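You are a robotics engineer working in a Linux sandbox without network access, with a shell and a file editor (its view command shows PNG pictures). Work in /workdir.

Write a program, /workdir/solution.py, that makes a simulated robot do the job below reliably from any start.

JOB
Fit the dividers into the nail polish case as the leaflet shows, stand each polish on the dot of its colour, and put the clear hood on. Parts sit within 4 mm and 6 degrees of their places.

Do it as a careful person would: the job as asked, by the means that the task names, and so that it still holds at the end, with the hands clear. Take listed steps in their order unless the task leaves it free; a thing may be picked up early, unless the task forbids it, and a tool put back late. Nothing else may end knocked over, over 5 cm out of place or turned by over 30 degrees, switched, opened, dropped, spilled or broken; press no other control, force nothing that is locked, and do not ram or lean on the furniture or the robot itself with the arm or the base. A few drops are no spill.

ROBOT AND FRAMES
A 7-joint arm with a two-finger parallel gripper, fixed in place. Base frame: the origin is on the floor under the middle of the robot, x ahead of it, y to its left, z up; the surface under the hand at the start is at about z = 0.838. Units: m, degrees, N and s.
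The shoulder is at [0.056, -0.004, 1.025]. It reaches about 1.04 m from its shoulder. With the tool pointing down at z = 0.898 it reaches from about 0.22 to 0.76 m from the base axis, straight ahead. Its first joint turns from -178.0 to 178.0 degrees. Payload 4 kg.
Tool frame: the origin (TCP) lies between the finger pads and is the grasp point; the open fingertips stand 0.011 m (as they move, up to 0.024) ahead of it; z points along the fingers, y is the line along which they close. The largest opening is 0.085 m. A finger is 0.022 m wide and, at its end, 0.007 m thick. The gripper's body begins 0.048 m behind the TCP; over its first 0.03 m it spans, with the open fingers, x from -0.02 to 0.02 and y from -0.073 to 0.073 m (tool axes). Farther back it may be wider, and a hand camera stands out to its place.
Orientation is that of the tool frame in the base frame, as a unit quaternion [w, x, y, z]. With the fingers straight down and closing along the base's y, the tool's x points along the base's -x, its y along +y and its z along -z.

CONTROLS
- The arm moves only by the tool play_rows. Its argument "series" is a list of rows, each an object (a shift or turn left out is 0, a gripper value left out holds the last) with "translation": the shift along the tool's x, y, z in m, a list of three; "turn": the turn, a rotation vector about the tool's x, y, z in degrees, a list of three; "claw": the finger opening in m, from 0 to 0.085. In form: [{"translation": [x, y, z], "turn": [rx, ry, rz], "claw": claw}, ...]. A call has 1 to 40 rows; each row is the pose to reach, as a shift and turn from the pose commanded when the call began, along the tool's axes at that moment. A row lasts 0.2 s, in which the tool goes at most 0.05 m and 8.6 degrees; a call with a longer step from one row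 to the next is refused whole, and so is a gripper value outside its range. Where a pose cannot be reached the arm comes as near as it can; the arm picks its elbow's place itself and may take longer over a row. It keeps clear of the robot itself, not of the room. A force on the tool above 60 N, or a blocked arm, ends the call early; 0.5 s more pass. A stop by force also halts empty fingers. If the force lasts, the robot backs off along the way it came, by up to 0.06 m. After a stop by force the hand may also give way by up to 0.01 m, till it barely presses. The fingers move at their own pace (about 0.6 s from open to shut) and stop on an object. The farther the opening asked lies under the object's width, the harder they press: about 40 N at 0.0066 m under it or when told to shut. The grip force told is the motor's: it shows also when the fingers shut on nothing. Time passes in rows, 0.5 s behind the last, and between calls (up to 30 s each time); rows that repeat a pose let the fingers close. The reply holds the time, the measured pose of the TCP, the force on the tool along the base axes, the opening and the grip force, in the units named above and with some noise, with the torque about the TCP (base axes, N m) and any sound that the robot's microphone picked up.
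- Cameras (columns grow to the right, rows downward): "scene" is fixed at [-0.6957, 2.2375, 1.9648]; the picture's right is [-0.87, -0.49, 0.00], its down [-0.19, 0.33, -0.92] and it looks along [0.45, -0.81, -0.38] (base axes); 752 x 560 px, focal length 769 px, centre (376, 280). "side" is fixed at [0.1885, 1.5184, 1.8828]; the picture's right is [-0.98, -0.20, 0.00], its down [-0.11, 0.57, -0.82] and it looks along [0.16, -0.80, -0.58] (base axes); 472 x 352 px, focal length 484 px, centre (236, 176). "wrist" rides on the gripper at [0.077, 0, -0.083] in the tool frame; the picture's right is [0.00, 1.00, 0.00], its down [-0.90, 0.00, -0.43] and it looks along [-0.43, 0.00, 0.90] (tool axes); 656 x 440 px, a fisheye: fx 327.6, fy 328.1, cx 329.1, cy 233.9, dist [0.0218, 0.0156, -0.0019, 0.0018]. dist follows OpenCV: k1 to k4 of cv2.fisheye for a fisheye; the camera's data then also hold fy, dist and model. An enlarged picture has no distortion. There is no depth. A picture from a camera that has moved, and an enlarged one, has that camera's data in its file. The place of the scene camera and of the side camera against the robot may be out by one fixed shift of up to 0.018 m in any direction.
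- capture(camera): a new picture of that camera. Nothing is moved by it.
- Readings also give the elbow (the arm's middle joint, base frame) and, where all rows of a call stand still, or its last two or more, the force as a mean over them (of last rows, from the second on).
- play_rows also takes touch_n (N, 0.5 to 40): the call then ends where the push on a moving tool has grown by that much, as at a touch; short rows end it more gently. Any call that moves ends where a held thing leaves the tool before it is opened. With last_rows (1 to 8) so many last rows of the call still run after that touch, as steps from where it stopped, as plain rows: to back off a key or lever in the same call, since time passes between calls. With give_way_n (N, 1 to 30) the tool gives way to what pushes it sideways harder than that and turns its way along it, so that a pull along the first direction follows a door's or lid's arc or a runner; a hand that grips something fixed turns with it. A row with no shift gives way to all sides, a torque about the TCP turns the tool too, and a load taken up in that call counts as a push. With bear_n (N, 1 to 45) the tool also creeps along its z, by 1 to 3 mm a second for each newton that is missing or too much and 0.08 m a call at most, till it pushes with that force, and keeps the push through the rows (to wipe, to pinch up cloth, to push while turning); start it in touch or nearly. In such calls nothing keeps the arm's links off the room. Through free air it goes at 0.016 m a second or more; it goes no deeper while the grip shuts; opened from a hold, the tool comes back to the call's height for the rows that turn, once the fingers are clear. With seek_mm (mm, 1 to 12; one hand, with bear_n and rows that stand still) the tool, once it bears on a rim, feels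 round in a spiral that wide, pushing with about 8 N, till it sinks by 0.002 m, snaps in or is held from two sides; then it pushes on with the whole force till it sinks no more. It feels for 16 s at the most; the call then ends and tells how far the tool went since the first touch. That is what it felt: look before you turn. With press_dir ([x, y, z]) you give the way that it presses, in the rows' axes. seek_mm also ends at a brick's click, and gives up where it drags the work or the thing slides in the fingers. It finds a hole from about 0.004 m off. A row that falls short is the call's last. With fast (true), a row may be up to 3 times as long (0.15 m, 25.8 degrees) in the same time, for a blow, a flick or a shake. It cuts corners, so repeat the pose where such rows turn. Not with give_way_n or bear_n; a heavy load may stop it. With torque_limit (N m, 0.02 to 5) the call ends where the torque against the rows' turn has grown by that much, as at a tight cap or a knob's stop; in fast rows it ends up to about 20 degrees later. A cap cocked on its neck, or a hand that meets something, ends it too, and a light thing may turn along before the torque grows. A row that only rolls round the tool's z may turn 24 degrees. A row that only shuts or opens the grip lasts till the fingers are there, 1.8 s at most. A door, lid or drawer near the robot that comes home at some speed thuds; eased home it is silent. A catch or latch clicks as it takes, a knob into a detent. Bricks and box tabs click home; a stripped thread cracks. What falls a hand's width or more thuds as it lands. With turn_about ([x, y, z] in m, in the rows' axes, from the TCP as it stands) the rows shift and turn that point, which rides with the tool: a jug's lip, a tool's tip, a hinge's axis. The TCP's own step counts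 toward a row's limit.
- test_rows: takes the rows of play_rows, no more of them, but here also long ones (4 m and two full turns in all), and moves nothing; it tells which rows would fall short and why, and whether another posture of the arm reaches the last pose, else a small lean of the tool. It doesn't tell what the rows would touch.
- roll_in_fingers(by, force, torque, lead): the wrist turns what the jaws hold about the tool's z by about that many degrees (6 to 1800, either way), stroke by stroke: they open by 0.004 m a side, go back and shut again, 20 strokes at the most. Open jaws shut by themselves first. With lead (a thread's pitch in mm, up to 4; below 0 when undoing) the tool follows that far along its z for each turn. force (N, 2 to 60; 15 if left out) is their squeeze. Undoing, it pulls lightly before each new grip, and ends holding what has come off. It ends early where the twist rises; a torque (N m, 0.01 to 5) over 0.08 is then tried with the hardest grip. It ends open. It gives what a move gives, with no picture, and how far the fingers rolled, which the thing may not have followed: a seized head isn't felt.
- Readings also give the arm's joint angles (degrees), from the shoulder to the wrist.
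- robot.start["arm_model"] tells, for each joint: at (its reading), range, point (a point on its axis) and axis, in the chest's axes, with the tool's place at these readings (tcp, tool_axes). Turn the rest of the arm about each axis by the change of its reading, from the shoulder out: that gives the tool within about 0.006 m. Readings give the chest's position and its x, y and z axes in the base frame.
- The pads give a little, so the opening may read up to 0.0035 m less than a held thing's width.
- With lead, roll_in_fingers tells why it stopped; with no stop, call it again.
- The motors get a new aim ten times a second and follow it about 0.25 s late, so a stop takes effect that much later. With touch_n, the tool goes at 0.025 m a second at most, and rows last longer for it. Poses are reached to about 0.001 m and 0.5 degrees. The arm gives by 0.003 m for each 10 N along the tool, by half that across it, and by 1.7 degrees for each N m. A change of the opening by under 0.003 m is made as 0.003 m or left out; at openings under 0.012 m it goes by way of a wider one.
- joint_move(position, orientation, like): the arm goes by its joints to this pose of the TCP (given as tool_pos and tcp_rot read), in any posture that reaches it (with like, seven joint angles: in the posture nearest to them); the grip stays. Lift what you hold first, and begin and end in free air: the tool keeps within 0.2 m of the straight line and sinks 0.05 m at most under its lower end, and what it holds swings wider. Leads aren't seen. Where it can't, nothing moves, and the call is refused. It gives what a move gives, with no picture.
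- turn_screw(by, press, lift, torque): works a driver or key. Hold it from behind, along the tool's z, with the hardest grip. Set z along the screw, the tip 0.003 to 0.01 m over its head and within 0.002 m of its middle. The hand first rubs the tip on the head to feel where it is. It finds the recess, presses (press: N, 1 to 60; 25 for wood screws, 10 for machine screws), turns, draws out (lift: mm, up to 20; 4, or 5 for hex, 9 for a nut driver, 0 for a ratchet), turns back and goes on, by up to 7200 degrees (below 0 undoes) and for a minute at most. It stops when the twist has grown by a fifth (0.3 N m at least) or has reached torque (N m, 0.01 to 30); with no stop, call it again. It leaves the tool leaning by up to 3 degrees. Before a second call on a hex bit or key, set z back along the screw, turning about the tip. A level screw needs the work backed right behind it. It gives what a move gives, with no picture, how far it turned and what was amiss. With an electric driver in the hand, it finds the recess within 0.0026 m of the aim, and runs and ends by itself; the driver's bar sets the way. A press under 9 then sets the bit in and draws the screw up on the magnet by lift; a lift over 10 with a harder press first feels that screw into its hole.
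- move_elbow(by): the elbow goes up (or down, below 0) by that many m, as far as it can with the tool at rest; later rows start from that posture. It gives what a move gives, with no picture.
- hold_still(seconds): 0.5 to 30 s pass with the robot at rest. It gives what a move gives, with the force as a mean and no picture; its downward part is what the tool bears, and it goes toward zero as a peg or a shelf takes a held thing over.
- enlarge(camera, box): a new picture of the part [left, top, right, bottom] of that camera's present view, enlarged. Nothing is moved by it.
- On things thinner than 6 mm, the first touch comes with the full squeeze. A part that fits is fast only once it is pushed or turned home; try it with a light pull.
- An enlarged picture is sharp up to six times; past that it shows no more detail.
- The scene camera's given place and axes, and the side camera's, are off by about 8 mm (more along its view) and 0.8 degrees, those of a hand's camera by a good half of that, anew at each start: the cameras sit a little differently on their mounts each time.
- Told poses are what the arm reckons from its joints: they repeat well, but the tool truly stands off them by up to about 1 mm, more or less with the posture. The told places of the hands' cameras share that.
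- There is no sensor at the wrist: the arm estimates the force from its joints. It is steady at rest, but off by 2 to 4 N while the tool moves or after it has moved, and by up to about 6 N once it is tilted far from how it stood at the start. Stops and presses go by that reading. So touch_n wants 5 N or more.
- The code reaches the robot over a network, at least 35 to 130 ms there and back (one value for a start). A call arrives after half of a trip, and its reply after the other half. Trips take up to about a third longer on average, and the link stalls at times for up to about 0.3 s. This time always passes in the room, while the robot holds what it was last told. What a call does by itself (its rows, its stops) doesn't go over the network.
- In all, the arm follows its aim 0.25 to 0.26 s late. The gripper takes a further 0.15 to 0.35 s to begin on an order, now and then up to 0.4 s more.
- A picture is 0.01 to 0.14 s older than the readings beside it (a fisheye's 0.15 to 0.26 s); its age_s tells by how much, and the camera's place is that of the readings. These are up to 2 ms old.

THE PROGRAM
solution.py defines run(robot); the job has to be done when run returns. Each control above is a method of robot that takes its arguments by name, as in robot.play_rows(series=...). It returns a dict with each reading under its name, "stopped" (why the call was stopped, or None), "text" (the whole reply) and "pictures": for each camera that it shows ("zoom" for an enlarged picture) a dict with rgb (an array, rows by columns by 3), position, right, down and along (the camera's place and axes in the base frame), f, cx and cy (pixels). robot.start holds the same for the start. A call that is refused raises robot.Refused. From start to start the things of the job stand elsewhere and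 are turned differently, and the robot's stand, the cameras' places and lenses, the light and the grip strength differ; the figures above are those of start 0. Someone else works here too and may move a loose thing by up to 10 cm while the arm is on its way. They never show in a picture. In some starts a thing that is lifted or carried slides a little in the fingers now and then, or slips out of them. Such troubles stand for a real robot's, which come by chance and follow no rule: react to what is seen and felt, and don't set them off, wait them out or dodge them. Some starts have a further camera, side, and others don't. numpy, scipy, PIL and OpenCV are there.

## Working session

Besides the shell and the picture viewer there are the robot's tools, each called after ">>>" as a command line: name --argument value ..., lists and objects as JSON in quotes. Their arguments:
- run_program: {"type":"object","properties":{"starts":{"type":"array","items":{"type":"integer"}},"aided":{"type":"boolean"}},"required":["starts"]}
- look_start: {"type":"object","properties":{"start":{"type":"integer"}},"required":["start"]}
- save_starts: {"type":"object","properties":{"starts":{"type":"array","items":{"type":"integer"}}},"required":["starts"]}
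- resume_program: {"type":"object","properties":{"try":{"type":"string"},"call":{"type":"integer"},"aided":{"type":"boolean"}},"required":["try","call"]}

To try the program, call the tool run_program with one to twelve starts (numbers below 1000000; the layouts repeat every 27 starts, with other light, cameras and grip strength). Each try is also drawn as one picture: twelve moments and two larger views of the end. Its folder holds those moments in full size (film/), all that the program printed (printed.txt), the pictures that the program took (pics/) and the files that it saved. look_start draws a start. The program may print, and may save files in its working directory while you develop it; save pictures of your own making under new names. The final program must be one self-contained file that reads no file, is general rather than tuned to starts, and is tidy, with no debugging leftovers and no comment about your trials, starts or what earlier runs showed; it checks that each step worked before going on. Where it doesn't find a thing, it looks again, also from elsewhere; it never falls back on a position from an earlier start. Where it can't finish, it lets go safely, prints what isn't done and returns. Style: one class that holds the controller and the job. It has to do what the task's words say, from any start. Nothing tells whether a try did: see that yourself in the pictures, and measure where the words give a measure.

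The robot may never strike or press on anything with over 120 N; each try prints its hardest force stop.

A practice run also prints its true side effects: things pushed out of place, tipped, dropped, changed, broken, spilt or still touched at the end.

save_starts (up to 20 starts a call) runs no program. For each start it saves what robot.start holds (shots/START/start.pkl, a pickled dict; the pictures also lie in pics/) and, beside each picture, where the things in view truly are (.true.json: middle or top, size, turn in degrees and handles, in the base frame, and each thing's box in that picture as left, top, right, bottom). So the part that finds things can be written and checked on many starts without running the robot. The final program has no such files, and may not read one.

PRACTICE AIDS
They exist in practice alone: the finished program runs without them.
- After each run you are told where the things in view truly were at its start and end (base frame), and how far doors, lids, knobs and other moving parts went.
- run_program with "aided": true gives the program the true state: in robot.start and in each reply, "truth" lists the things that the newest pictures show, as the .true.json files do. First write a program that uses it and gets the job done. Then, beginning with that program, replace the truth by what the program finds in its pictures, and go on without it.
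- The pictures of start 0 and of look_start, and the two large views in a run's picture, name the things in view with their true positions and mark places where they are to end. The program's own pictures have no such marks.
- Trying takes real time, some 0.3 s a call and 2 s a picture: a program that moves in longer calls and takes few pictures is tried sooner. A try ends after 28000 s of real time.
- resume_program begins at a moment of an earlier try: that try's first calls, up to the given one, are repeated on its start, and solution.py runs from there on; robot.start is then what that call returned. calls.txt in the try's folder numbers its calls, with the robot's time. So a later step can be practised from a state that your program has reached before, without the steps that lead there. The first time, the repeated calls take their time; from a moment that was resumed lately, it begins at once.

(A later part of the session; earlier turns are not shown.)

```bash
cd /workdir && cat src/d_room.py src/e_arm.py
```

```text
# ------------------------------------------------------------------ free space

def foot_points(view, z):
    """Where each pixel's ray meets the plane at z."""
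    rows, columns = view.clear.shape
    x, y = np.meshgrid((np.arange(columns) - view.cx) / view.fx, (np.arange(rows) - view.cy) / view.fy)
    depth = np.ones_like(x)
    if view.dist is not None:
        angle = radius = np.maximum(np.hypot(x, y), 1e-9)
        for _ in range(4):
            angle = radius / np.polyval([*view.dist[::-1], 1.0], angle ** 2)
        depth = radius / np.tan(angle)
    rays = np.stack([x, y, depth], -1) @ view.axes.T
    return view.place[:2] + rays[..., :2] * (z - view.place[2]) / np.minimum(rays[..., 2:], -1e-3)


def counter_grid(row, step):
    return carry(row, plan_grid((-0.66, -0.36), (0.66, 0.3), step)).astype(np.float32) * np.float32([1, 1, 0])


def grid_index(grid, points):
    steps = (np.array([grid[0, -1], grid[-1, 0]]) - grid[0, 0]) / (np.array(grid.shape[1::-1])[:, None] - 1)
    return (points[..., :2] - grid[0, 0, :2]) @ np.linalg.inv(steps[:, :2])


def grid_lookup(image, grid, points):
    return sample(image, grid_index(grid, points))


def tidied(mask, operation, size):
    return cv2.morphologyEx(mask.astype(np.uint8), operation, np.ones((size, size), np.uint8)) > 0


def mark_ground(views, row):
    """Mark where each view shows the bare counter: there its grain agrees with that in another view."""
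    grid = counter_grid(row, 0.0015)
    grains = []
    for view in views:
        pixels = project(view, grid + COUNTER * UP)
        flat = sample(blur(layer(view, 'edges')[..., 0], view.fx / 700), pixels)
        grain = blur(flat, 0.7) - blur(flat, 2.5)
        grain /= np.sqrt(blur(grain * grain, 2.0)) + 0.004
        dx, dy = cv2.Sobel(grain, -1, 1, 0), cv2.Sobel(grain, -1, 0, 1)
        xx, xy, yy = blur(dx * dx, 3.0), blur(dx * dy, 3.0), blur(dy * dy, 3.0)
        grains.append(grain * (np.hypot(xx - yy, 2 * xy) < 0.85 * (xx + yy)) * (sample(view.clear, pixels) > 0.99))
    for view, grain in zip(views, grains):
        match = np.zeros_like(grain)
        for other, other_grain in zip(views, grains):
            if np.linalg.norm(view.place - other.place) > 0.03:
                match = np.maximum(match, blur(grain * other_grain, 3.0))
        bare = tidied(tidied(match > 0.4, cv2.MORPH_OPEN, 7), cv2.MORPH_CLOSE, 7)
        plain = ramp(hsv_of(view)[1], 0.35, 0.25)
        view.ground, view.token = grid_lookup(bare, grid, foot_points(view, COUNTER)) * plain > 0.5, object()


def kind_of(name):
    return name.split()[0]


def solids(name):
    """A thing as boxes (low, high, 0) and rounded rods (end, end, radius) in its own axes."""
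    kind = kind_of(name)
    if kind in DOTS:
        return [(0.011 * UP, 0.021 * UP, 0.0155), (0.035 * UP, 0.066 * UP, 0.0085)]
    if kind in LENGTH:
        half = np.array([LENGTH[kind], PLATE]) / 2
        return [(level(-half, 0.0), level(half, WALL), 0)]
    if kind == 'hood':
        return [(level(-HOOD, 0.0), HOOD, 0), (HOOD[2] * UP, (KNOB_TOP - 0.008) * UP, KNOB + 0.001)]
    if kind == 'rack':
        return [(np.array([x - 0.005, -0.008, 0.0]), np.array([x + 0.005, 0.008, 0.012]), 0) for x in (-0.04, 0.04)]
    if kind == 'bump':
        return [(np.array([-0.011, -0.004, 0.0]), np.array([0.011, 0.004, 0.003]), 0)]
    inner = RIM - PLATE
    walls = [(-RIM, [-inner[0], RIM[1]]), ([inner[0], -RIM[1]], RIM), (-RIM, [RIM[0], -inner[1]]), ([-RIM[0], inner[1]], RIM)]
    return [(level(-BASE, -0.012), level(BASE, 0.0), 0)] + [(level(a, 0.0), level(b, WALL), 0) for a, b in walls]


def distance_to(name, frame, points):
    local, gaps = carry(np.linalg.inv(frame), points), []
    for low, high, radius in solids(name):
        beyond = np.maximum(low - local, local - high)
        gaps.append(np.linalg.norm(np.maximum(beyond, 0), axis=-1) + np.minimum(beyond.max(-1), 0) - radius)
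    return np.min(gaps, 0)


def bounds(name, margin=0.0):
    parts = solids(name)
    low, high = np.min([a - r for a, _, r in parts], 0), np.max([b + r for _, b, r in parts], 0)
    return corners(*zip(low - margin, high + margin))


def hidden(view, things):
    """The view without the parts of it that these things cover."""
    clear = view.clear.copy()
    for name, frame in things.items():
        for low, high, radius in solids(name):
            pixels = project(view, carry(frame, corners(*zip(low - radius - 0.001, high + radius + 0.001))))
            cv2.fillConvexPoly(clear, cv2.convexHull(np.clip(pixels, -2e4, 2e4).astype(np.int32)), 0)
    return Record(**{**vars(view), 'clear': clear})


def thing_balls(name):
    """A thing as balls (x, y, z, radius) in its own axes."""
    balls = []
    for low, high, radius in solids(name):
        spans = [np.linspace(a, b, 1 + int((b - a) / 0.03) + (b - a > 0.005)) if radius else
                 np.linspace(a + 0.002, b - 0.002, 1 + int((b - a) / 0.025)) for a, b in zip(low, high)]
        balls += [[*point, radius or 0.002] for point in corners(*spans)]
    return np.array(balls)


def hand_balls(opening):
    """The gripper, its camera and the wrist as balls (x, y, z, radius) in the tool's axes."""
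    y, tip = opening / 2, reach_of_tips(opening)
    pivot = np.array([0.007, y + 0.0255, tip - 0.051, 0.008])
    knee = np.array([0.008, 0.0555 + 0.08 * opening, -0.064 - 0.28 * opening, 0.009])
    quarter = [[0.0095, y + 0.0015, tip - 0.0015, 0.0015], [0.0095, y + 0.006, tip - 0.0015, 0.0015],
               *([0.006, y + 0.003 + back / 7, tip - back, 0.005] for back in np.arange(0.006, 0.04, 0.008)),
               [0.005, y + 0.013, tip - 0.043, 0.008], [0.012, y + 0.007, tip - 0.046, 0.008],
               pivot, (pivot + knee) / 2, knee, [0.012, 0.02, -0.072, 0.014]]
    middle = [[0, 0.014, -0.098, 0.03], [0.082, 0.008, -0.094, 0.024], [0.062, 0.024, -0.165, 0.027]]
    single = [[0.05, 0, -0.112, 0.02], [-0.043, 0, -0.107, 0.023],
              *([0, 0, -back, 0.045] for back in (0.135, 0.17, 0.21, 0.26, 0.31))]
    return np.vstack([np.array(quarter) * [i, j, 1, 1] for i in (-1, 1) for j in (-1, 1)]
                     + [np.array(middle) * [1, j, 1, 1] for j in (-1, 1)] + [single])


def new_room(row):
    """An unexplored map of the space over the counter. Its near side and its top count as free."""
    step = 0.006
    grid = counter_grid(row, step)
    heights = COUNTER + step * np.arange(2, 54)
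    back = (grid - row[:3, 3]) @ row[:3, 1]
    near = (back < -0.19) | (np.linalg.norm(grid[..., :2] - SHOULDER[:2], axis=-1) < 0.36)
    return Record(row=row, step=step, grid=grid, heights=heights, free=near | (back < 0.17) & (heights[:, None, None] > 1.125),
                  wall=back > 0.17, counter=np.zeros(near.shape, bool), board=np.zeros(near.shape, bool), gaps=None, fixed={})


def carve(room, views, things):
    """Free the space through which the views see the counter, a board or a thing of the job."""
    grid = room.grid
    boards = plan_map(views, 'wood', grid, BOARD) > 0.35
    for name, frame in things.items():
        if abs(frame[2, 3] - BOARD) < 0.002 and tilt_of(frame) < 5:
            boards |= distance_to(name, frame, grid + (BOARD + 0.015) * UP) < 0.008
    room.board |= tidied(tidied(tidied(boards, cv2.MORPH_OPEN, 3), cv2.MORPH_CLOSE, 9), cv2.MORPH_OPEN, 9)
    for view in views:
        room.counter |= sample(layer(view, 'ground'), project(view, grid + COUNTER * UP)) > 0.5
        lowest = np.where(layer(view, 'ground') > 0.5, COUNTER, 9).astype(np.float32)
        lowest[(layer(view, 'wood') > 0.25) & (grid_lookup(room.board, grid, foot_points(view, BOARD)) > 0.5)] = COUNTER
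        for name, frame in things.items():
            box = carry(frame, bounds(name))
            inside = np.zeros(lowest.shape, np.uint8)
            cv2.fillConvexPoly(inside, cv2.convexHull(np.clip(project(view, box), -2e4, 2e4).astype(np.int32)), 1)
            inside = (inside > 0) & (layer(view, name) > 0.5 if name in DOTS else True)
            lowest[inside] = np.minimum(lowest[inside], box[:, 2].max())
        lowest[view.clear < 0.5] = 9
        lowest = cv2.morphologyEx(lowest, cv2.MORPH_OPEN, np.ones((5, 5), np.uint8))
        for k, z in enumerate(room.heights):
            room.free[k] |= sample(9 - lowest, project(view, grid + z * UP)) > 9 - z
    room.free[room.heights < 0.96] |= room.board
    for name, frame in things.items():
        spot = np.linalg.norm(grid[..., :2] - frame[:2, 3], axis=-1) < 0.14
        points = grid[spot] + room.heights[:, None, None] * UP
        local, box = carry(np.linalg.inv(frame), points), bounds(name, 0.02)
        room.free[:, spot] |= (distance_to(name, frame, points) < 0.014 if name in DOTS or tilt_of(frame) > 5
                               else np.all((local > box[0]) & (local < box[-1] + UP), -1))
    solid = np.array([tidied(~free, cv2.MORPH_OPEN, 3 if z > COUNTER + 0.04 else 1) for z, free in zip(room.heights, room.free)])
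    for k in np.nonzero(room.heights > 1.03)[0]:
        solid[k] &= tidied(solid[k - 1], cv2.MORPH_DILATE, 1 + 2 * (k % 2)) | room.wall
    labels, _ = ndimage.label(solid)
    solid &= (np.bincount(labels.ravel()) > 60)[labels]
    room.gaps = room.step * (ndimage.distance_transform_edt(~solid) - ndimage.distance_transform_edt(solid)).astype(np.float32)


def room_at(room, things, tools, balls):
    """For each pose, the room that its balls have. Surfaces that are known well count as farther off than they are."""
    points = np.swapaxes(tools[:, :3, :3] @ balls[:, :3].T + tools[:, :3, 3:], 1, 2)
    radii = np.broadcast_to(balls[:, 3], points.shape[:2])
    gap = 5 * (points[..., 2] - radii - COUNTER)
    if room is not None:
        index = [(points[..., 2] - room.heights[0]) / room.step, *np.moveaxis(grid_index(room.grid, points), -1, 0)[::-1]]
        gap = np.minimum(gap - 5 * (BOARD - COUNTER) * (grid_lookup(room.board, room.grid, points) > 0.3),
                         ndimage.map_coordinates(room.gaps, index, order=1, mode='nearest') - radii)
        things = {**room.fixed, **things}
    for name, frame in things.items():
        close = np.linalg.norm(points - frame[:3, 3], axis=-1) < (0.14 if name in DOTS else 0.2)
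        gap[close] = np.minimum(gap[close], 1.7 * (distance_to(name, frame, points[close]) - radii[close]))
    return gap.min(1)


def free_spots(room, things, frame, name, count):
    """Shifts that bring a thing to the barest stretches of the counter within easy reach, the nearer the better."""
    bare = tidied(room.counter, cv2.MORPH_CLOSE, 7) & ~room.board & np.all(room.gaps[:12] > 0, 0)
    for other, place in things.items():
        hull = grid_index(room.grid, carry(place, bounds(other)))
        bare = cv2.fillConvexPoly(bare.astype(np.uint8), cv2.convexHull(hull.round().astype(np.int32)), 0) > 0
    margins = ndimage.distance_transform_edt(np.pad(bare, 1))[1:-1, 1:-1] * room.step
    spots = room.grid[::2, ::2]
    foot = carry(frame, corners(*np.linspace(bounds(name)[0], bounds(name)[-1], 4).T)) - frame[:3, 3]
    margin = grid_lookup(margins, room.grid, spots[:, :, None] + foot).min(-1)
    merit = (np.minimum(margin, 0.07) - 0.3 * np.maximum(abs(np.linalg.norm((spots - SHOULDER)[..., :2], axis=-1) - 0.47) - 0.08, 0)
             - 0.05 * np.linalg.norm((spots - frame[:3, 3])[..., :2], axis=-1))
    merit[margin < 0.015] = -1
    return [level(spots[j, i] - frame[:3, 3], 0.0) for j, i in peaks(merit, count, 7) if merit[j, i] > -1]


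# ------------------------------------------------------------------ the arm

SHOULDER = np.array([0.06, 0.0, 1.025])
UPPER_ARM, FOREARM, HAND = 0.421, 0.3145, 0.3095


def joints_for(tools):
    """The joint angles, in degrees, that reach a pose, or each of several, with the elbow up."""
    x, y, z = (tools[..., :3, 3] - HAND * tools[..., :3, 2] - SHOULDER).T
    bend = np.arccos(np.clip((x * x + y * y + z * z - UPPER_ARM ** 2 - FOREARM ** 2) / (2 * UPPER_ARM * FOREARM), -1, 1))
    lift = np.arctan2(np.hypot(x, y), z) - np.arctan2(FOREARM * np.sin(bend), UPPER_ARM + FOREARM * np.cos(bend))
    forearm = Rotation.from_euler('ZY', np.stack([np.arctan2(y, x), lift + bend], -1))
    rest = forearm.inv().as_matrix() @ tools[..., :3, :3]
    return np.degrees([np.arctan2(y, x), lift, 0 * x, bend, -np.arctan2(rest[..., 1, 2], rest[..., 0, 2]),
                       np.arccos(np.clip(rest[..., 2, 2], -1, 1)), -np.arctan2(-rest[..., 2, 1], rest[..., 2, 0])])


def slack(tools):
    """How many degrees the nearest joint keeps from an awkward angle; below 0 the pose is out of reach."""
    first, _, _, elbow, roll, wrist, twist = joints_for(tools)
    return np.min([150 - abs(first), elbow - 16, 140 - elbow, 120 - abs(roll), wrist - 14, 113 - wrist, 160 - abs(twist)], 0)


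def straight(start, end, step=0.04, turn=7.0):
    change = turn_of(start[:3, :3].T @ end[:3, :3])
    shift = end[:3, 3] - start[:3, 3]
    count = int(max(np.linalg.norm(shift) / step, np.degrees(np.linalg.norm(change)) / turn)) + 1
    return [pose(start[:3, 3] + part * shift, start[:3, :3] @ spin(part * change))
            for part in np.arange(1, count + 1) / count]


def swung(start, end, step=0.04):
    """Poses round the arm's base from start to end, on which the last joint never has to wrap."""
    def terms(tool):
        offset = tool[:3, 3] - SHOULDER
        return np.array([azimuth(offset), np.hypot(*offset[:2]), offset[2], joints_for(tool)[6],
                         *(tool[:3, 2] @ spin(azimuth(offset) * UP))])

    first, last = terms(start), terms(end)
    marks = [start]
    for part in np.arange(1, 60) / 60:
        angle, radius, height, twist, *way = first + part * (last - first)
        tool = pose(SHOULDER + radius * heading(angle) + height * UP, spin(angle * UP) @ along(unit(np.array(way))))
        marks.append(nudged(tool, [0, 0, 0, 0, 0, np.radians(joints_for(tool)[6] - twist)]))
    marks.append(end)
    effort = np.cumsum([max(np.linalg.norm(b[:3, 3] - a[:3, 3]) / step,
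                            np.degrees(np.linalg.norm(turn_of(a[:3, :3].T @ b[:3, :3]))) / 7.0)
                        for a, b in zip(marks, marks[1:])])
    count = int(effort[-1]) + 1
    poses = []
    for at in np.interp(np.arange(1, count + 1) / count * effort[-1], [0, *effort], np.arange(61))[:-1]:
        a, b = marks[int(at)], marks[int(at) + 1]
        poses.append(pose(a[:3, 3] + at % 1 * (b[:3, 3] - a[:3, 3]),
                          a[:3, :3] @ spin(at % 1 * turn_of(a[:3, :3].T @ b[:3, :3]))))
    return poses + [end]


def eye_pose(place, yaw, lean):
    """The tool's pose that puts the camera at a place; yaw counts from the arm's own direction."""
    axes = hand_axes(azimuth(place - SHOULDER) + np.radians(yaw), np.radians(lean))
    return pose(place - axes @ CAMERA, axes)
```

```bash
cd /workdir && cat src/c_find.py
```

```text
# ------------------------------------------------------------------ finding things

def ranked(found):
    """Pairs of a score and a pose, the best first."""
    return sorted(found, key=lambda item: -item[0])


def patch(half, count, middle=(0.0, 0.0)):
    xs, ys = (np.linspace(-h, h, n) + m for h, n, m in zip(half, count, middle))
    return corners(xs, ys, (0.0,))[:, :2]


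def border(half, count=5):
    points = patch(half, (count, count))
    return points[np.any(abs(points) >= np.array(half) - 1e-9, axis=1)]


def outline_of(name):
    if name in DOTS:
        return polish_outline
    if name in LENGTH:
        return lambda eye: divider_outline(eye, name)
    return hood_outline if name == 'hood' else case_outline


def cues_of(name):
    outline = outline_of(name)
    if name in DOTS:
        return [(outline, name, 1.0), (outline, 'edges', 0.6)]
    if name == 'hood':
        return [(outline, 'tint', 1.0), (outline, 'edges', 0.4), (knob_outline, 'edges', 0.6)]
    return [(outline, 'edges', 1.0)] + [(dots_outline, 'light', 1.0)] * (name == 'case')


def edge_on_cues(kind):
    return [(outline_of(kind), 'edges', 0.3), (lambda eye: divider_ends(eye, kind), 'edges', 5.0)]


def nearest_views(views, point, count):
    showing = [view for view in views if sample(view.clear, project(view, point[None]))[0] > 0.99]
    return sorted(showing, key=lambda view: np.linalg.norm(view.place - point))[:count]


def find_case(views, centre, reach, seated=()):
    pattern = [(colour, FLOOR + 0.034 * (colour in seated), PITCH * np.array([DOTS[colour]]), 0.1) for colour in DOTS]
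    pattern += [('white', FLOOR + WALL, border(RIM - 0.002), 0.5), ('dark', FLOOR + WALL, border(RIM - 0.002), -0.3),
                ('dark', FLOOR, border(BASE - 0.003), 0.3), ('dark', FLOOR, patch(PITCH * 1.5, (4, 4)) * 0.9, 0.3)]
    found = []
    for score, x, y, yaw in scan(views, pattern, centre, reach, np.radians(np.arange(0, 360, 3)), 2, 0.003):
        guess = flat_pose(x, y, FLOOR, yaw)
        inside = {name: guess @ seat_of(name) for name in seated if name != 'hood'}
        frame, support = fit([hidden(view, inside) for view in nearest_views(views, guess[:3, 3], 4)], guess,
                             cues_of('case'), [3, 3, 0.01, 0.01, 0.01, 2.5])
        found.append((score * support, frame))
    return ranked(found)


def find_row(views, case):
    """A frame on the middle line of the polishes' board, level with the case, with y away from the robot."""
    pattern = [('wood', BOARD, border((0.135, 0.075), 7), 1.0), ('wood', BOARD, patch((0.1, 0.04), (5, 3)), 1.0),
               ('wood', BOARD, border((0.155, 0.095), 7), -1.0)]
    _, x, y, yaw = scan(views, pattern, case[:3, 3], 0.4, np.radians(np.arange(0, 180, 3)), 1, 0.006)[0]
    row = flat_pose(x, y, COUNTER, yaw + np.pi * (heading(yaw + np.pi / 2) @ (case[:3, 3] - SHOULDER) < 0))
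    return shifted(row, row[:3, 0] * (row[:3, 0] @ (case[:3, 3] - row[:3, 3])))


def fit_hood(views, frame, spreads):
    for spread in spreads:
        frame, support = fit(views, frame, cues_of('hood'), spread, nudged(frame, [0, 0, KNOB_TOP, 0, 0, 0]))
    return support * ramp(contrast(views, frame, knob_outline, 'brass', 0.002), -0.3, 0.3), frame


def find_hood(views, centre, reach):
    top, knob = COUNTER + 0.004 + HOOD[2], COUNTER + KNOB_TOP - 0.002
    pattern = [('brass', knob, patch((0.006, 0.006), (3, 3)), 0.6), ('brass', knob, border((0.025, 0.025), 3), -0.6),
               ('tint', top, border(HOOD[:2] - 0.006, 6), 2.0), ('tint', top, border(HOOD[:2] + 0.008, 6), -1.5),
               ('tint', top, patch((0.04, 0.04), (2, 2)), 0.5)]
    found = []
    for _, x, y, yaw in scan(views, pattern, centre, reach, np.radians(np.arange(0, 180, 3)), 5, 0.003):
        near = nearest_views(views, np.array([x, y, top]), 3)
        found.append(ranked(fit_hood(near, flat_pose(x, y, COUNTER + 0.004, yaw + turn), [[4, 4, 4, 0.3, 0.3, 3]])
                            for turn in (0, np.pi / 2))[0])
    return ranked(found)


def find_dividers(views, kind, centre, reach, count):
    half = LENGTH[kind] / 2
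    pattern = [(kind, BOARD + height, patch((half - 0.004, 0), (12, 1)), 0.5) for height in (0.02, 0.03)]
    pattern += [(kind, BOARD + 0.032, patch((half - 0.004, 0.014), (8, 2)), -0.8),
                (kind, BOARD + 0.03, patch((half + 0.006, 0), (2, 1)), -0.2)]
    found = []
    for _, x, y, yaw in scan(views, pattern, centre, reach, np.radians(np.arange(0, 180, 2)), count):
        near = nearest_views(views, np.array([x, y, BOARD]), 3)
        ground = BOARD if plan_map(near, 'wood', carry(flat_pose(x, y, 0, yaw), ring(0 * UP, 0.03, 12)[:, :3]), BOARD).mean() > 0.15 else COUNTER
        frame, support = fit(near, flat_pose(x, y, ground, yaw), cues_of(kind), [4, 3, 0.5, 2, 0.1, 2])
        found.append((support * ramp(contrast(near, frame, outline_of(kind), kind, 0.002), -0.1, 0.4), frame))
    return ranked(found)


def lying_polish(middle, angle, ground=COUNTER):
    """The pose of a bottle that lies with its body's middle at this place, its cap toward the angle."""
    return pose(level(middle, ground + 0.0147) - MIDDLE[2] * heading(angle), along(heading(angle)))


def settled(kind, frame):
    """A part's pose made exact where it nearly lies, or a bottle nearly stands, on the counter, a board or the case's floor."""
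    middle = carry(frame, MIDDLE)
    for ground in (COUNTER, BOARD, FLOOR):
        if kind in LENGTH:
            if abs(frame[2, 1]) > 0.99 and abs(middle[2] - PLATE / 2 - ground) < 0.0025:
                long_side, face = heading(azimuth(frame[:3, 0])), np.sign(frame[2, 1]) * UP
                axes = np.column_stack([long_side, face, np.cross(long_side, face)])
                return pose(level(middle, ground + PLATE / 2) - axes @ MIDDLE, axes)
        elif tilt_of(frame) < 6 and abs(frame[2, 3] - ground) < 0.0039:
            return flat_pose(*(middle + 0.02 * frame[:3, 2])[:2], ground, 0.0)
        elif abs(tilt_of(frame) - 90) < 7 and abs(middle[2] - 0.0147 - ground) < 0.004:
            return lying_polish(middle, azimuth(frame[:3, 2]), ground)
    return frame if kind in LENGTH else pose(frame[:3, 3], along(frame[:3, 2]))


def has_fallen(name, frame):
    """Whether a part is a divider that stands neither in the rack, nor in the case, nor on the counter."""
    return kind_of(name) in LENGTH and (tilt_of(frame) > 3 or frame[2, 3] > FLOOR + 0.002)


def doubt_about(name, frame):
    """How far a resting part may be from its known pose, in mm and degrees along and about its own axes."""
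    if has_fallen(name, frame):
        return [1.5, 0.5, 1.5, 0.05, 1.5, 0.05] if abs(frame[2, 1]) > 0.9999 else [1.5, 1.5, 1.5, 3, 1.5, 1.5]
    if name not in DOTS:
        return [3, 3, 0.3, 0.1, 0.1, 2] if name == 'hood' else [0.7, 2, 0.05, 1, 0.05, 1.5]
    if tilt_of(frame) < 1:
        return [3, 3, 0.05, 0.01, 0.01, 0.01]
    return [3, 0.3, 4, 0.3, 5, 0.01] if abs(tilt_of(frame) - 90) < 0.1 else [2, 2, 2, 4, 4, 0.01]


def circle(radius, count=8):
    return ring(np.zeros(3), radius, count)[:, :2]


def polish_at(views, colour, spot, ground):
    """The best (score, pose) of a bottle that stands, leans or lies near the spot."""
    standing = [(colour, ground + 0.016, patch((0.008, 0.008), (3, 3)), 1.0), (colour, ground + 0.016, circle(0.026), -1.0),
                (colour, ground + 0.06, circle(0.003, 4), 0.7), (colour, ground + 0.06, circle(0.02), -0.7)]
    lying = [(colour, ground + 0.015, points, weight) for points, weight in (
        (patch((0.011, 0.01), (3, 3)), 1.0), (patch((0.013, 0.003), (4, 2), (0.038, 0)), 0.8),
        (patch((0.012, 0.022), (3, 2)), -0.7), (patch((0.012, 0.015), (3, 2), (0.04, 0)), -0.7),
        (patch((0.044, 0.005), (2, 3), (0.02, 0)), -0.4))]

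    def judged(guess, spread):
        frame, support = fit(views, guess, cues_of(colour), spread)
        return support * contrast(views, frame, polish_outline, colour), frame

    _, x, y, _ = scan(views, standing, spot, 0.03, [0.0], 1)[0]
    found = [judged(flat_pose(x, y, ground, 0.0), [3, 3, 4, 0.01, 0.01, 0.01])]
    _, x, y, yaw = scan(views, lying, spot, 0.03, np.radians(np.arange(0, 360, 10)), 1)[0]
    found.append(judged(lying_polish([x, y], yaw, ground), [3, 4, 3, 0.5, 7, 0.01]))
    leaning = [judged(frame, [3, 3, 3, 10, 10, 0.01]) for _, frame in found]
    return ranked(found + [(0.8 * score, frame) for score, frame in leaning])[0]


def find_polish(views, colour, centre, reach, others, ground=COUNTER + 0.004):
    step = 0.003
    grid = plan_grid(centre[:2] - reach - 0.03, centre[:2] + reach + 0.03, step)
    paint = blur(plan_map(views, colour, grid, ground + 0.016), 0.005 / step)
    wide = cv2.morphologyEx(paint, cv2.MORPH_OPEN, cv2.getStructuringElement(cv2.MORPH_ELLIPSE, (17, 17)))
    blobs = paint - wide
    for name, frame in others.items():
        half = bounds(name).max(0)[:2] + 0.01 * (name not in DOTS)
        blobs *= np.any(abs(carry(np.linalg.inv(frame), grid + frame[2, 3] * UP)[..., :2]) > half, -1) | (name in DOTS)
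    blobs = blur(blobs, 0.005 / step)[10:-10, 10:-10]
    spots = [level(grid[j + 10, i + 10], ground + 0.016) for j, i in peaks(blobs, 12 if colour == 'white' else 4, int(0.04 / step))
             if blobs[j, i] > max(0.25 * blobs.max(), 0.03)]
    return ranked(polish_at(near, colour, spot, ground) for spot in spots if (near := nearest_views(views, spot, 6)))


def painted(view, kind, points):
    """Above 0 where the view shows a fallen part's colour at the points, below 0 where it shows another."""
    pixels = project(view, points)
    return (sample(layer(view, 'slate' if kind == 'grey' else kind), pixels) - 0.35) * sample(view.clear, pixels)


def overlap(views, kind, middles, axes):
    """For each pose of a part: how much of its silhouette lies on its colour, less how much does not."""
    total = 0.0
    for low, high, radius in solids(kind):
        size = high - low + 1.7 * radius
        spans = [np.linspace(-0.5, 0.5, 2 * min(int(side / 0.012), 8) + 3)[1::2] * side for side in size]
        points = middles[:, None] + ((low + high) / 2 - MIDDLE + corners(*spans)) @ np.swapaxes(axes, 1, 2)
        for view in views:
            area = abs(np.einsum('nij,ni->nj', axes, unit(view.place - middles))) @ (size.prod() / size)
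            total += np.sqrt(area) * painted(view, kind, points).mean(1)
    return total


def guess_fallen(views, kind, centre, reach):
    """Rough poses, the best first, of a divider or bottle that may lie any way round near the centre."""
    random = np.random.default_rng(0)
    middles = level(centre, COUNTER) + random.uniform([-reach, -reach, 0.0], [reach, reach, 0.09], (30000, 3))
    paint = sum(painted(view, kind, middles) + 0.35 for view in views) * random.uniform(0.6, 1, len(middles))
    middles = middles[np.argsort(-paint)[:1500]].repeat(4, 0)
    angles = random.uniform(-np.pi, np.pi, (len(middles), 3)) * [1, 0.1 if kind in LENGTH else 0.5, 1]
    axes = Rotation.from_euler('ZYX', angles).as_matrix()
    merit = overlap(views, kind, middles, axes)
    for step, count in zip(0.8 ** np.arange(12), [80] * 3 + [30] * 9):
        parents = np.argsort(-merit)[:count].repeat(30)
        sway = step * random.standard_normal((len(parents), 6)) * random.uniform(0, 1, (len(parents), 1))
        sway[::30] = 0
        middles = middles[parents] + 0.012 * sway[:, :3]
        axes = axes[parents] @ Rotation.from_rotvec(sway[:, 3:] * ([0.7, 0.25, 0.25] if kind in LENGTH else 0.7)).as_matrix()
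        merit = overlap(views, kind, middles, axes) - (middles[:, 2] < COUNTER)
        best = 30 * np.arange(count) + merit.reshape(count, 30).argmax(1)
        middles, axes, merit = middles[best], axes[best], merit[best]
    kept = []
    for k in np.argsort(-merit):
        if all(np.linalg.norm(middles[k] - middles[other]) > 0.008 for other in kept):
            kept.append(k)
    return [pose(middles[k] - axes[k] @ MIDDLE, axes[k]) for k in kept[:4]]


def improved(found, judged, shaken, retries):
    """The best (score, pose) after more fits that start from the best poses so far, shaken at random."""
    random = np.random.default_rng(0)
    for _ in range(retries):
        _, frame = ranked(found)[random.integers(min(len(found), 3))]
        found.append(judged(shaken(frame, random.standard_normal(8))))
    return ranked(found)[0]


def find_fallen(views, kind, centre, reach, others, retries=40):
    """The best (score, pose) of a divider or bottle in any pose near the centre, also upright in a cell of the case.
    It has to rest on the counter, a board, the rack or one of the other things."""
    masked = [hidden(view, {name: frame for name, frame in others.items() if kind_of(name) == kind}) for view in views]
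    balls, widest_gap, found = thing_balls(kind), 0.025 if kind in LENGTH else 0.013, []

    def judged(frame, spreads=([3, 3, 3, 7, 4, 3], [1, 1, 1, 2, 1, 1])):
        for spread in spreads:
            frame, support = fit(views, frame, cues_of(kind), spread, frame @ pose(MIDDLE, np.eye(3)))
        points = carry(frame, balls[:, :3])
        gap = (np.min([points[:, 2] - COUNTER] + [distance_to(*other, points) for other in others.items()], 0) - balls[:, 3]).min()
        colour = contrast(masked, frame, outline_of(kind), 'slate' if kind == 'grey' else kind, 0.002)
        return support * colour * ramp(gap, -0.01, -0.005) * ramp(gap, widest_gap + 0.005, widest_gap), frame

    def flipped(frame):
        return nudged(frame, [0, 0, WALL, np.pi, 0, 0]) if kind in LENGTH else frame

    def shaken(frame, by):
        frame = flipped(frame) if by[7] > 0.4 else frame
        return shifted(nudged(frame, by[:6] * [0.006, 0.002, 0.002, 0.2, 0.08, 0.02]), 0.008 * by[6] * UP)

    guesses = guess_fallen(masked, kind, centre, reach)
    if kind in LENGTH:
        guesses += [flipped(guess) for guess in guesses] + [frame for _, frame in find_dividers(masked, kind, centre, reach, 2)]
    elif np.linalg.norm(others['case'][:2, 3] - centre[:2]) < reach:
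        found = [judged(others['case'] @ seat_of(cell), [[3, 3, 0.05, 0.01, 0.01, 0.01]]) for cell in DOTS]
    return improved([(1.5 * score, frame) for score, frame in found] + [judged(guess) for guess in guesses], judged, shaken, retries)


def find_leaning_hood(views, guess):
    """The best (score, pose) of the hood near a guess, also where it leans on something."""
    knob = pose(KNOB_TOP * UP, np.eye(3))

    def judged(frame):
        return fit_hood(views, frame, [[5, 5, 6, 4, 4, 4], [1.5, 1.5, 2, 1, 1, 1]])

    def shaken(frame, by):
        return nudged(frame @ knob, by[:6] * [0.008, 0.008, 0.015, 0.15, 0.15, 0.1]) @ np.linalg.inv(knob)

    return improved([judged(nudged(guess, [0, 0, lift, 0, 0, turn])) for lift in (0.0, 0.03) for turn in (0.0, np.pi / 2)], judged, shaken, 60)


def find_held(view, name, frame, width):
    """The pose of a part in the fingers, where it may have slid down or swung, and how well that is borne out."""
    kind, across, clear = kind_of(name), view.tool[:3, 1], view.clear.copy()
    gap = project(view, carry(view.tool, corners((-0.085, 0.03), (-width / 2 - 0.0004, width / 2 + 0.0004), (-0.005, 0.03))))
    cv2.fillConvexPoly(clear, cv2.convexHull(gap.round().astype(np.int32)), 1)
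    view, cues = Record(**{**vars(view), 'clear': clear}), cues_of(kind)
    if width == PLATE:
        cues = edge_on_cues(kind)
    elif kind in DOTS:
        cues = [(polish_outline, 'edges', 1.0), (collar_outline, 'edges', 1.0)]
    ahead = unit(np.cross(across, UP))
    pivot = pose(carry(view.tool, (reach_of_tips(width) - 0.01) * UP), np.column_stack([ahead, across, np.cross(ahead, across)]))
    spread = [0.8, 0.3, 4, 0.2, 3, 3] if name == 'hood' else [0.8, 0.3, 4, 0.2, 1.5, 0.3]
    found = [fit([view], shifted(frame, -drop * UP), cues, spread, pivot) for drop in (0.0, 0.008, 0.014)]
    best = max(found, key=lambda item: item[1])
    return best if best[1] > found[0][1] + 0.1 else found[0]
```

```bash
cd /workdir && cat src/b_fit.py; cat t69.py; cat dev.py
```

```text
# ------------------------------------------------------------------ outlines
# An outline gives, for a camera at `eye` in the thing's own axes, points on the thing's edges,
# the tangent at each (half the stretch that the point stands for) and the way out of the thing.

def line(start, end, out, spacing=0.008):
    start, end = np.array(start, float), np.array(end, float)
    count = max(1, round(np.linalg.norm(end - start) / spacing))
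    points = start + (np.arange(count)[:, None] + 0.5) / count * (end - start)
    return np.hstack([points, np.tile((end - start) / count * 0.45, (count, 1)), np.tile(out, (count, 1))])


def ring(centre, radius, count):
    out = np.array([heading(a) for a in np.arange(count) * 2 * np.pi / count])
    return np.hstack([centre + radius * out, np.cross(UP, out) * radius * 1.6 / count, out])


def frame_lines(half, z, inset=0.004, sign=1):
    (a, b), (c, d) = half, half - inset
    return np.vstack([line([-c, s * b, z], [c, s * b, z], [0, s * sign, 0]) for s in (-1, 1)]
                     + [line([s * a, -d, z], [s * a, d, z], [s * sign, 0, 0]) for s in (-1, 1)])


def box_edges(low, high, eye, creases=True, spacing=0.008):
    """The edges of a box that the eye sees: its silhouette and, if asked, those inside it."""
    found = []
    for k in range(3):
        i, j = (k + 1) % 3, (k + 2) % 3
        for si, sj in ((-1, -1), (-1, 1), (1, -1), (1, 1)):
            start, out = np.array(low, float), np.zeros(3)
            start[i], start[j] = (low, high)[si > 0][i], (low, high)[sj > 0][j]
            out[i], out[j] = si, sj
            faces = int(si * (eye[i] - start[i]) > 0) + int(sj * (eye[j] - start[j]) > 0)
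            if faces == 1 or (faces == 2 and creases):
                end = start.copy()
                end[k] = high[k]
                found.append(line(start, end, out, spacing))
    return np.vstack(found)


def behind(points, eye, z):
    """Where the lines from the eye to the points cross the height z."""
    return points[:, :2] + (eye[:2] - points[:, :2]) * (z - points[:, 2:3]) / (eye[2] - points[:, 2:3])


def dots_outline(eye, colours=DOTS):
    edges = np.vstack([ring(level(PITCH * DOTS[colour], 0.0), DOT, 16) for colour in colours])
    return edges[np.all(abs(behind(edges[:, :3], eye, WALL)) < RIM - 0.008, axis=1)]


def case_outline(eye):
    base = box_edges(level(-BASE, -0.012), level(BASE, 0.0), eye, creases=False)
    base = base[np.any(abs(behind(base[:, :3], eye, WALL)) > RIM + 0.002, axis=1)]
    return np.vstack([frame_lines(RIM, WALL), frame_lines(RIM - PLATE, WALL, sign=-1), base])


def divider_outline(eye, kind):
    half, slot = LENGTH[kind] / 2, SLOT[kind]
    edges = box_edges([-half, -PLATE / 2, 0.0], [half, PLATE / 2, WALL], eye, spacing=0.005)
    open_side = WALL if kind == 'grey' else 0.0
    edges = edges[(abs(abs(edges[:, 0]) - slot) > 0.0045) | (abs(edges[:, 2] - open_side) > 1e-4)]
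    near = np.sign(eye[1]) * PLATE / 2
    cuts = [line([x, near, WALL / 2], [x, near, open_side], [-side, 0, 0], 0.006)
            for side in (-1, 1) for x in (side * 0.0026 - slot, side * 0.0026 + slot)]
    if kind == 'grey':
        cuts += [line([x, -PLATE / 2, WALL], [x, PLATE / 2, WALL], [-side, 0, 0])
                 for side in (-1, 1) for x in (side * 0.0028 - slot, side * 0.0028 + slot)]
    return np.vstack([edges] + cuts)


def divider_ends(eye, kind):
    """The short edges, with their bevels, that an eye in the divider's own plane sees."""
    half, low = LENGTH[kind] / 2, WALL - BEVEL
    marks = [(half + BEVEL, BEVEL), (half + BEVEL, low), (half, WALL), (-half, WALL)]
    if kind == 'grey':
        marks += [(slot + x, z) for slot in (-SLOT[kind], SLOT[kind]) for x, z in ((0.0036, WALL), (-0.0026, low), (-0.0036, WALL))]
    return np.array([[np.sign(eye[0]) * x, 0, z, 0, 0.0013, 0, 1, 0, 0] for x, z in marks])


def hood_outline(eye):
    return box_edges(level(-HOOD, 0.0), HOOD, eye, creases=False, spacing=0.012)


def turned_outline(eye, profile, spacing=0.006):
    """The silhouette of a convex turned part, given as rows of height and radius."""
    ray = unit(profile[:, 0].mean() * UP - eye)
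    side = unit(np.cross(UP, ray) + [1e-9, 0.0, 0.0])
    ahead = np.cross(ray, side)
    angles = (np.arange(16) + 0.5) * np.pi / 8
    out = np.cos(angles)[:, None] * side + np.sin(angles)[:, None] * ahead
    rim = profile[np.argmax(out[:, 2:] * profile[:, 0] + np.hypot(out[:, :1], out[:, 1:2]) * profile[:, 1], 1)]
    parts = [np.hstack([rim[:, :1] * UP + rim[:, 1:] * unit(out * [1, 1, 0]), np.cross(ray, out) * 0.0012, out])]
    first, last = profile[profile[:, 1] > 0.9 * profile[:, 1].max()][[0, -1], 0]
    for height in np.arange(first + 0.003, last - 0.002, spacing / max(ahead[2], 0.2)):
        radius = np.interp(height, *profile.T)
        parts += [np.hstack([height * UP + s * radius * side, ahead * 0.002, s * side])[None] for s in (-1, 1)]
    return np.vstack(parts)


def covered(points, eye, profile, margin):
    """Whether the eye sees the points within a turned part's silhouette."""
    rays = unit(points - eye)
    heights = np.linspace(profile[0, 0], profile[-1, 0], 12)
    crossings = eye + rays[:, None] * ((heights - eye[2]) / np.where(abs(rays[:, 2:]) < 1e-6, 1e-6, rays[:, 2:]))[..., None]
    return np.any(np.hypot(crossings[..., 0], crossings[..., 1]) < np.interp(heights, *profile.T) + margin, 1)


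def polish_outline(eye):
    body, cap = turned_outline(eye, BODY), turned_outline(eye, CAP)
    return np.vstack([body[~covered(body[:, :3], eye, CAP, 0.002)], cap[~covered(cap[:, :3], eye, BODY, 0.002)]])


def collar_outline(eye):
    """The two edges of the gold ring under a bottle's cap, on the side that faces the eye."""
    edges = np.vstack([ring(height * UP, 0.0084, 24) for height in (0.037, 0.040)])
    facing = edges[:, 6:] @ unit(eye - 0.038 * UP) > 0.7 * np.hypot(*unit(eye - 0.038 * UP)[:2])
    return edges[facing & (unit(eye - 0.038 * UP)[2] > -0.5)]


def knob_outline(eye):
    return turned_outline(eye, np.array([[KNOB_TOP - 0.018, KNOB], [KNOB_TOP - 0.002, KNOB], [KNOB_TOP, KNOB - 0.002]]))


# ------------------------------------------------------------------ fitting

def eye_of(view, frame):
    return (view.place - frame[:3, 3]) @ frame[:3, :3]


def edge_probe(view, frame, outline):
    """The outline's points that the view shows, with their pixels, tangents and outward normals."""
    edges = outline(eye_of(view, frame))
    pixels, ahead, outside = project(view, carry(frame, np.stack(
        [edges[:, :3], edges[:, :3] + edges[:, 3:6], edges[:, :3] + 0.001 * edges[:, 6:]])))
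    tangents = ahead - pixels
    normals = unit(tangents[:, ::-1] * [1, -1])
    normals *= np.where(np.sum(normals * (outside - pixels), 1) < 0, -1, 1)[:, None]
    seen = (sample(view.clear, pixels) > 0.99) & (np.linalg.norm(tangents, axis=1) > 0.7)
    return edges[seen, :3], pixels[seen], tangents[seen], normals[seen]


def edge_strength(view, name, pixels, tangents, normals, span):
    """How strong an edge crosses each normal, pixel by pixel from -span to span."""
    steps = np.arange(-span - 1, span + 2)
    spots = (pixels[:, None, None] + steps[:, None, None] * normals[:, None, None]
             + np.linspace(-1, 1, 5)[:, None] * tangents[:, None, None])
    values = sample(layer(view, name), spots).mean(2)
    drop = values[:, :-2] - values[:, 2:]
    strength = np.linalg.norm(drop, axis=2) if drop.ndim == 3 else np.maximum(drop, 0)
    return strength * (sample(view.clear, spots[:, :, 2]) > 0.99)[:, 1:-1]


def nearest_edges(strength, expected, window):
    """The offset and strength of the best edge near each expected offset."""
    span, rows = strength.shape[1] // 2, np.arange(len(strength))
    offsets = np.arange(-span, span + 1)
    crest = np.zeros_like(strength)
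    crest[:, 1:-1] = strength[:, 1:-1] * (strength[:, 1:-1] >= np.maximum(strength[:, :-2], strength[:, 2:]))
    near = np.exp(-0.5 * ((offsets - expected[:, None]) / np.reshape(window, (-1, 1))) ** 2)
    k = np.clip(np.argmax(np.sqrt(crest) * near, 1), 1, 2 * span - 1)
    before, top, after = strength[rows, k - 1], crest[rows, k], strength[rows, k + 1]
    return k - span + np.clip(0.5 * (before - after) / np.minimum(before - 2 * top + after, -1e-6), -1, 1), top


def fit(views, frame, cues, spread, pivot=None, rounds=3):
    """Fit a thing's pose to its edges. cues: (outline, layer, weight); spread: the doubt about the
    pose, three shifts in mm and three turns in degrees, in its own axes or the pivot's. Gives the
    pose and, from 0 to 1, how well its edges are borne out."""
    offset_of_pivot = np.eye(4) if pivot is None else np.linalg.inv(frame) @ pivot

    def changed(by):
        return nudged(frame @ offset_of_pivot, by) @ np.linalg.inv(offset_of_pivot)

    spread = np.array(spread, float) * np.repeat([1e-3, np.pi / 180], 3)
    random, total, support = np.random.default_rng(0), np.zeros(6), 0.0
    for stage in range(rounds):
        reach = 0.3 ** stage
        rows = []
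        for view in views:
            for outline, name, weight in cues:
                points, pixels, tangents, normals = edge_probe(view, frame, outline)
                if not len(points):
                    continue
                moved = np.stack([carry(changed(1e-4 * way), points) for way in np.eye(6)])
                slope = np.sum((project(view, moved) - pixels) * normals, 2).T * spread * 1e4
                scale = view.fx * 1e-3 / np.linalg.norm(carry(frame, points) - view.place, axis=1)
                rows.append((view, name, pixels, tangents, normals, slope, scale, np.full(len(points), weight)))
        if not rows:
            return frame, 0.0
        slope, scale, weight = (np.concatenate([row[k] for row in rows]) for k in (5, 6, 7))
        span = int(np.clip(2.5 * reach * np.linalg.norm(slope, axis=1).max(), 8, 120))
        strength = np.vstack([edge_strength(*row[:5], span) for row in rows])
        typical = max(np.median(strength.max(1)), 0.04)
        merit = (strength / (strength + typical) * weight[:, None]).astype(np.float32)

        change, index = np.zeros(6), np.arange(len(slope))
        for width in reach * np.array([1.0, 0.5, 0.25, 0.1])[stage:]:
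            smooth = ndimage.gaussian_filter1d(merit, max(0.7, 0.15 * width * np.median(np.linalg.norm(slope, axis=1))))
            trials = change + width * random.standard_normal((1200, 6)) * random.uniform(0, 1.3, (1200, 1))
            at = np.clip(np.round(trials @ slope.T).astype(int) + span, 0, 2 * span)
            change = trials[np.argmax(smooth[index, at].sum(1) / weight.sum() - 0.004 * ((total + trials) ** 2).sum(1))]

        window = np.maximum(1.2, 0.5 * scale)
        for _ in range(4):
            offset, top = nearest_edges(strength, slope @ change, window)
            sure = top / (top + 0.5 * typical)
            trust = weight * sure / (1 + ((offset - slope @ change) / (0.6 * window)) ** 2) ** 2 / window ** 2
            change = np.linalg.solve(slope.T * trust @ slope + np.eye(6), slope.T @ (trust * offset) - total)
        borne = ramp(abs(offset - slope @ change), 1.6 * window, 0.8 * window) * ramp(top, 0.02, 0.08)
        support = float(np.sum(weight * borne) / (weight.sum() + 5))
        frame, total = changed(change * spread), total + change
    return frame, support


def contrast(views, frame, outline, name, depth=0.003):
    """How much more of a layer lies just inside the outline than just outside it."""
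    inside, outside, count = 0.0, 0.0, 8.0
    for view in views:
        edges = outline(eye_of(view, frame))
        pixels = project(view, carry(frame, edges[:, :3] + np.reshape([-depth, depth], (2, 1, 1)) * unit(edges[:, 6:])))
        seen = sample(view.clear, pixels).min(0)
        values = sample(layer(view, name), pixels) * seen
        inside, outside, count = inside + values[0].sum(), outside + values[1].sum(), count + seen.sum()
    return float((inside - outside) / count)


def calibrate(views, case, mount):
    """Fit the camera's error on its mount, and the case's pose, to the dots in several views."""
    state = np.concatenate([mount, case[:3, 3], [azimuth(case[:3, 0])]])
    for window in (6.0, 3.0, 1.5):
        marks = []
        for view in views:
            aim(view, state[:6])
            guess = find_case([view], case[:3, 3], 0.05)[0][1] if window > 5 else flat_pose(*state[6:])
            seen, support = fit([view], guess, [(dots_outline, 'light', 1.0)],
                                np.array([1, 1, 1, 0.15, 0.15, 0.4]) * window, rounds=2)
            points, pixels, tangents, normals = edge_probe(view, seen, dots_outline)
            if support > 0.5:
                offset, _ = nearest_edges(edge_strength(view, 'light', pixels, tangents, normals, 6), 0 * pixels[:, 0], 1.5)
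                marks.append((view, points, pixels + offset[:, None] * normals, normals))

        def misfit(trial):
            errors = [trial[:3] / 0.004, trial[3:6] / 0.007, [(trial[8] - FLOOR) / 0.00005]]
            for mark_view, mark_points, mark_pixels, mark_normals in marks:
                aim(mark_view, trial[:6])
                error = np.sum((project(mark_view, carry(flat_pose(*trial[6:]), mark_points)) - mark_pixels) * mark_normals, 1)
                errors.append(error / (1 + (error / (2 * window)) ** 2) ** 0.25)
            return np.concatenate(errors)

        if len(marks) < 4:
            return None
        result = least_squares(misfit, state, x_scale=1e-3)
        state = result.x
    return (state[:6], flat_pose(*state[6:])) if np.median(abs(result.fun)) < 1.0 else None
from dev import *
J=job('027_start177'); th=J.th; room=J.room; f=th['yellow']; print(fmt(f),f[:3,2])
ims=[roomim(room,th,4)]
V=[J.view(k) for k in range(280,313) if J.R[k][0]=='capture']; v=nearest_views(V,f[:3,3],3)[1]; ims.append(big(v,1.4))
show(ims,2,900)
others={k:x for k,x in th.items() if k!='yellow'}
out=[]
for g in grasps_of('yellow',f):
    tools=f@turns_of('yellow',f)@g.tool
    for spare in (.014,.008):
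      balls=hand_balls(g.width+spare)+[0,0,reach_of_tips(g.width)-reach_of_tips(g.width+spare),0]
      e=room_at(room,others,tools,balls)/.01; e2=room_at(None,others,tools,balls)/.01; s=slack(tools)/6
      own=room_at(None,{'yellow':f},tools,balls)
      k=np.argmax(np.minimum(e,s)); out.append((round(min(e[k],s[k]),2),round(e2[k],2),round(s[k],1),spare,g.width,round(g.cost,2),tools[k][:3,2].round(2),round(own[k],4)))
for sp in (.014,.008):
  for o in sorted([o for o in out if o[3]==sp],key=lambda o:-o[0])[:5]: print(o)
import pickle,glob,os,sys,time
import numpy as np, cv2
src=''.join(open(f).read() for f in sorted(glob.glob('/workdir/src/*.py')))
open('/workdir/sol.py','w').write(src)
sys.path.insert(0,'/workdir')
from sol import *
import sol
def oldview(f,mount=np.zeros(6),bal=np.ones(3)/170):
    d=pickle.load(open(f,'rb')); v=read_view(d['pic'],mount,bal,d['w']); v.truth=d['truth']; return v
def bgr(v): return np.clip((v.rgb*v.balance)[:,:,::-1]*170,0,255).astype(np.uint8).copy()
def draw(im,v,frame,outline,col=(0,255,255),k=1):
    _,px,t,n=edge_probe(v,frame,outline)
    for p,tt in zip(px,t): cv2.line(im,tuple((((p-tt*.7+.5)*k-.5)*16).astype(int)),tuple((((p+tt*.7+.5)*k-.5)*16).astype(int)),col,1,cv2.LINE_AA,4)
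    return im
from mos import mosaic
def show(ims,cols=3,w=656): mosaic(ims,'/workdir/v/m.png',cols,w)
def g8(a,lo=0,hi=1): return cv2.cvtColor((np.clip((a-lo)/(hi-lo),0,1)*255).astype(np.uint8),cv2.COLOR_GRAY2BGR)
def lv(f,mount=None):
    d=pickle.load(open(f,'rb')); v=read_view(d['pic'],d['mount'] if mount is None else mount,d['bal'],d['w']); v.truth=d['truth']; v.d=d; return v
def fmt(f): return '%s yaw %.2f tilt %s'%((f[:3,3]*1e3).round(2),np.degrees(azimuth(f[:3,0])),np.degrees(np.cross(UP,f[:3,2])[:2]).round(2))
def big(v,k=1.5): return cv2.resize(bgr(v),None,fx=k,fy=k,interpolation=cv2.INTER_CUBIC)
def tframe(t,z=None): return flat_pose(*t['centre'][:2],t['foot_top_z'][0] if z is None else z,np.radians(t['yaw']))
def tget(v,name): return [t for t in v.truth if t['name']==name]
def records(run):
    out=[]
    with open(f'/workdir/runs/{run}/rec.pk','rb') as f:
        while True:
            try: out.append(pickle.load(f))
            except EOFError: return out
def pic_of(rep):
    p=dict(list(rep['pictures'].values())[0]); p['rgb']=cv2.imdecode(p['rgb'],1); return p
def views_of(run,mount=np.zeros(6),bal=np.ones(3)/170,lo=1,hi=9999):
    V={}; w=.085
    for n,(name,kw,rep) in enumerate(records(run)):
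        w=rep.get('grip_width',w)
        if name in('capture','enlarge') and lo<=n<=hi: V[n]=read_view(pic_of(rep),mount,bal,w)
    return V
from tr import truth
LAY=list(range(27))
def data(i):
    run=[r for r in ('013','012','011','010') if os.path.exists(f'/workdir/runs/{r}_start{i}/cal.pk') and (r,i)!=('013',6)][0]+f'_start{i}'
    m,bal,case,row,n=pickle.load(open(f'/workdir/runs/{run}/cal.pk','rb'))
    V=list(views_of(run,m,bal,lo=n).values())
    T={}
    for t in truth(i): T.setdefault(t['name'],[]).append(t)
    return Record(case=case,row=row,S=[v for v in V if v.dist is not None],Z=[v for v in V if v.dist is None],T=T,run=run,m=m,bal=bal)
def axis_err(f,t):
    c=f[:3,3]+.036*f[:3,2]; return '%s tilt %.0f/%d'%(((c-t['centre'])*1e3).round(1),tilt_of(f),t['tilt'])
def roomim(room,things,k=3):
    solid=room.gaps<0; h=np.where(solid.any(0),room.heights[len(room.heights)-1-np.argmax(solid[::-1],0)],COUNTER)
    im=cv2.applyColorMap((ramp(h,COUNTER,1.16)*255).astype(np.uint8),cv2.COLORMAP_TURBO)
    im[room.board&~solid.any(0)]=(80,140,180); im[room.counter&~room.board&~solid.any(0)]=(90,90,90)
    im=cv2.resize(im,None,fx=k,fy=k,interpolation=cv2.INTER_NEAREST)
    for n,f in things.items():
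        p=grid_index(room.grid,carry(f,bounds(n)))*k+k/2
        cv2.polylines(im,[cv2.convexHull(p.astype(np.int32))],True,(255,255,255),1)
    return im[::-1]
np.set_printoptions(suppress=True,linewidth=200)
def job(run):
    room,th,row,m,bal,n=pickle.load(open(f'/workdir/runs/{run}/room.pk','rb'))
    R=records(run); W=[]; w=.085
    for _,_,rep in R: w=rep.get('grip_width',w); W.append(w)
    return Record(room=room,th=th,row=row,m=m,bal=bal,n=n,R=R,view=lambda k:read_view(pic_of(R[k][2]),m,bal,W[k]))
def state(run,n): return Record(**pickle.load(open(f'/workdir/v/state_{run}_{n}.pk','rb')))
exec(open('/workdir/rec.py').read().split('class Rec')[0].replace('def fmt','def fmt2'))
```

```bash
cd /workdir && export OMP_NUM_THREADS=1 && python3 t69.py
```

```text
[486.33  93.24 852.7 ] yaw -90.83 tilt [ 0.83 57.29] [ 0.9998945  -0.01452512  0.        ]
(np.float64(-0.45), np.float64(-0.34), np.float64(0.7), 0.014, 0.016, -0.24, array([-0.  , -0.17, -0.98]), np.float64(0.0093))
(np.float64(-0.45), np.float64(-0.34), np.float64(7.3), 0.014, 0.016, -0.24, array([-0.  , -0.17, -0.98]), np.float64(0.0093))
(np.float64(-0.74), np.float64(-0.6), np.float64(1.8), 0.014, 0.016, -0.24, array([ 0.26, -0.09, -0.96]), np.float64(0.0091))
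(np.float64(-0.74), np.float64(-0.6), np.float64(3.0), 0.014, 0.016, -0.24, array([ 0.26, -0.09, -0.96]), np.float64(0.0091))
(np.float64(-0.8), np.float64(-0.8), np.float64(0.8), 0.014, 0.016, -0.24, array([ 0.17, -0.09, -0.98]), np.float64(0.0091))
(np.float64(0.05), np.float64(0.05), np.float64(0.3), 0.008, 0.016, -0.24, array([-0.09, -0.17, -0.98]), np.float64(0.0041))
(np.float64(0.05), np.float64(0.05), np.float64(8.0), 0.008, 0.016, -0.24, array([-0.09, -0.17, -0.98]), np.float64(0.0041))
(np.float64(-0.0), np.float64(-0.0), np.float64(0.4), 0.008, 0.016, -0.24, array([-0.26, -0.25, -0.93]), np.float64(0.004))
(np.float64(-0.0), np.float64(-0.0), np.float64(5.1), 0.008, 0.016, -0.24, array([-0.26, -0.25, -0.93]), np.float64(0.004))
(np.float64(-0.06), np.float64(0.06), np.float64(0.8), 0.008, 0.016, -0.24, array([-0.35, -0.32, -0.88]), np.float64(0.004))
```

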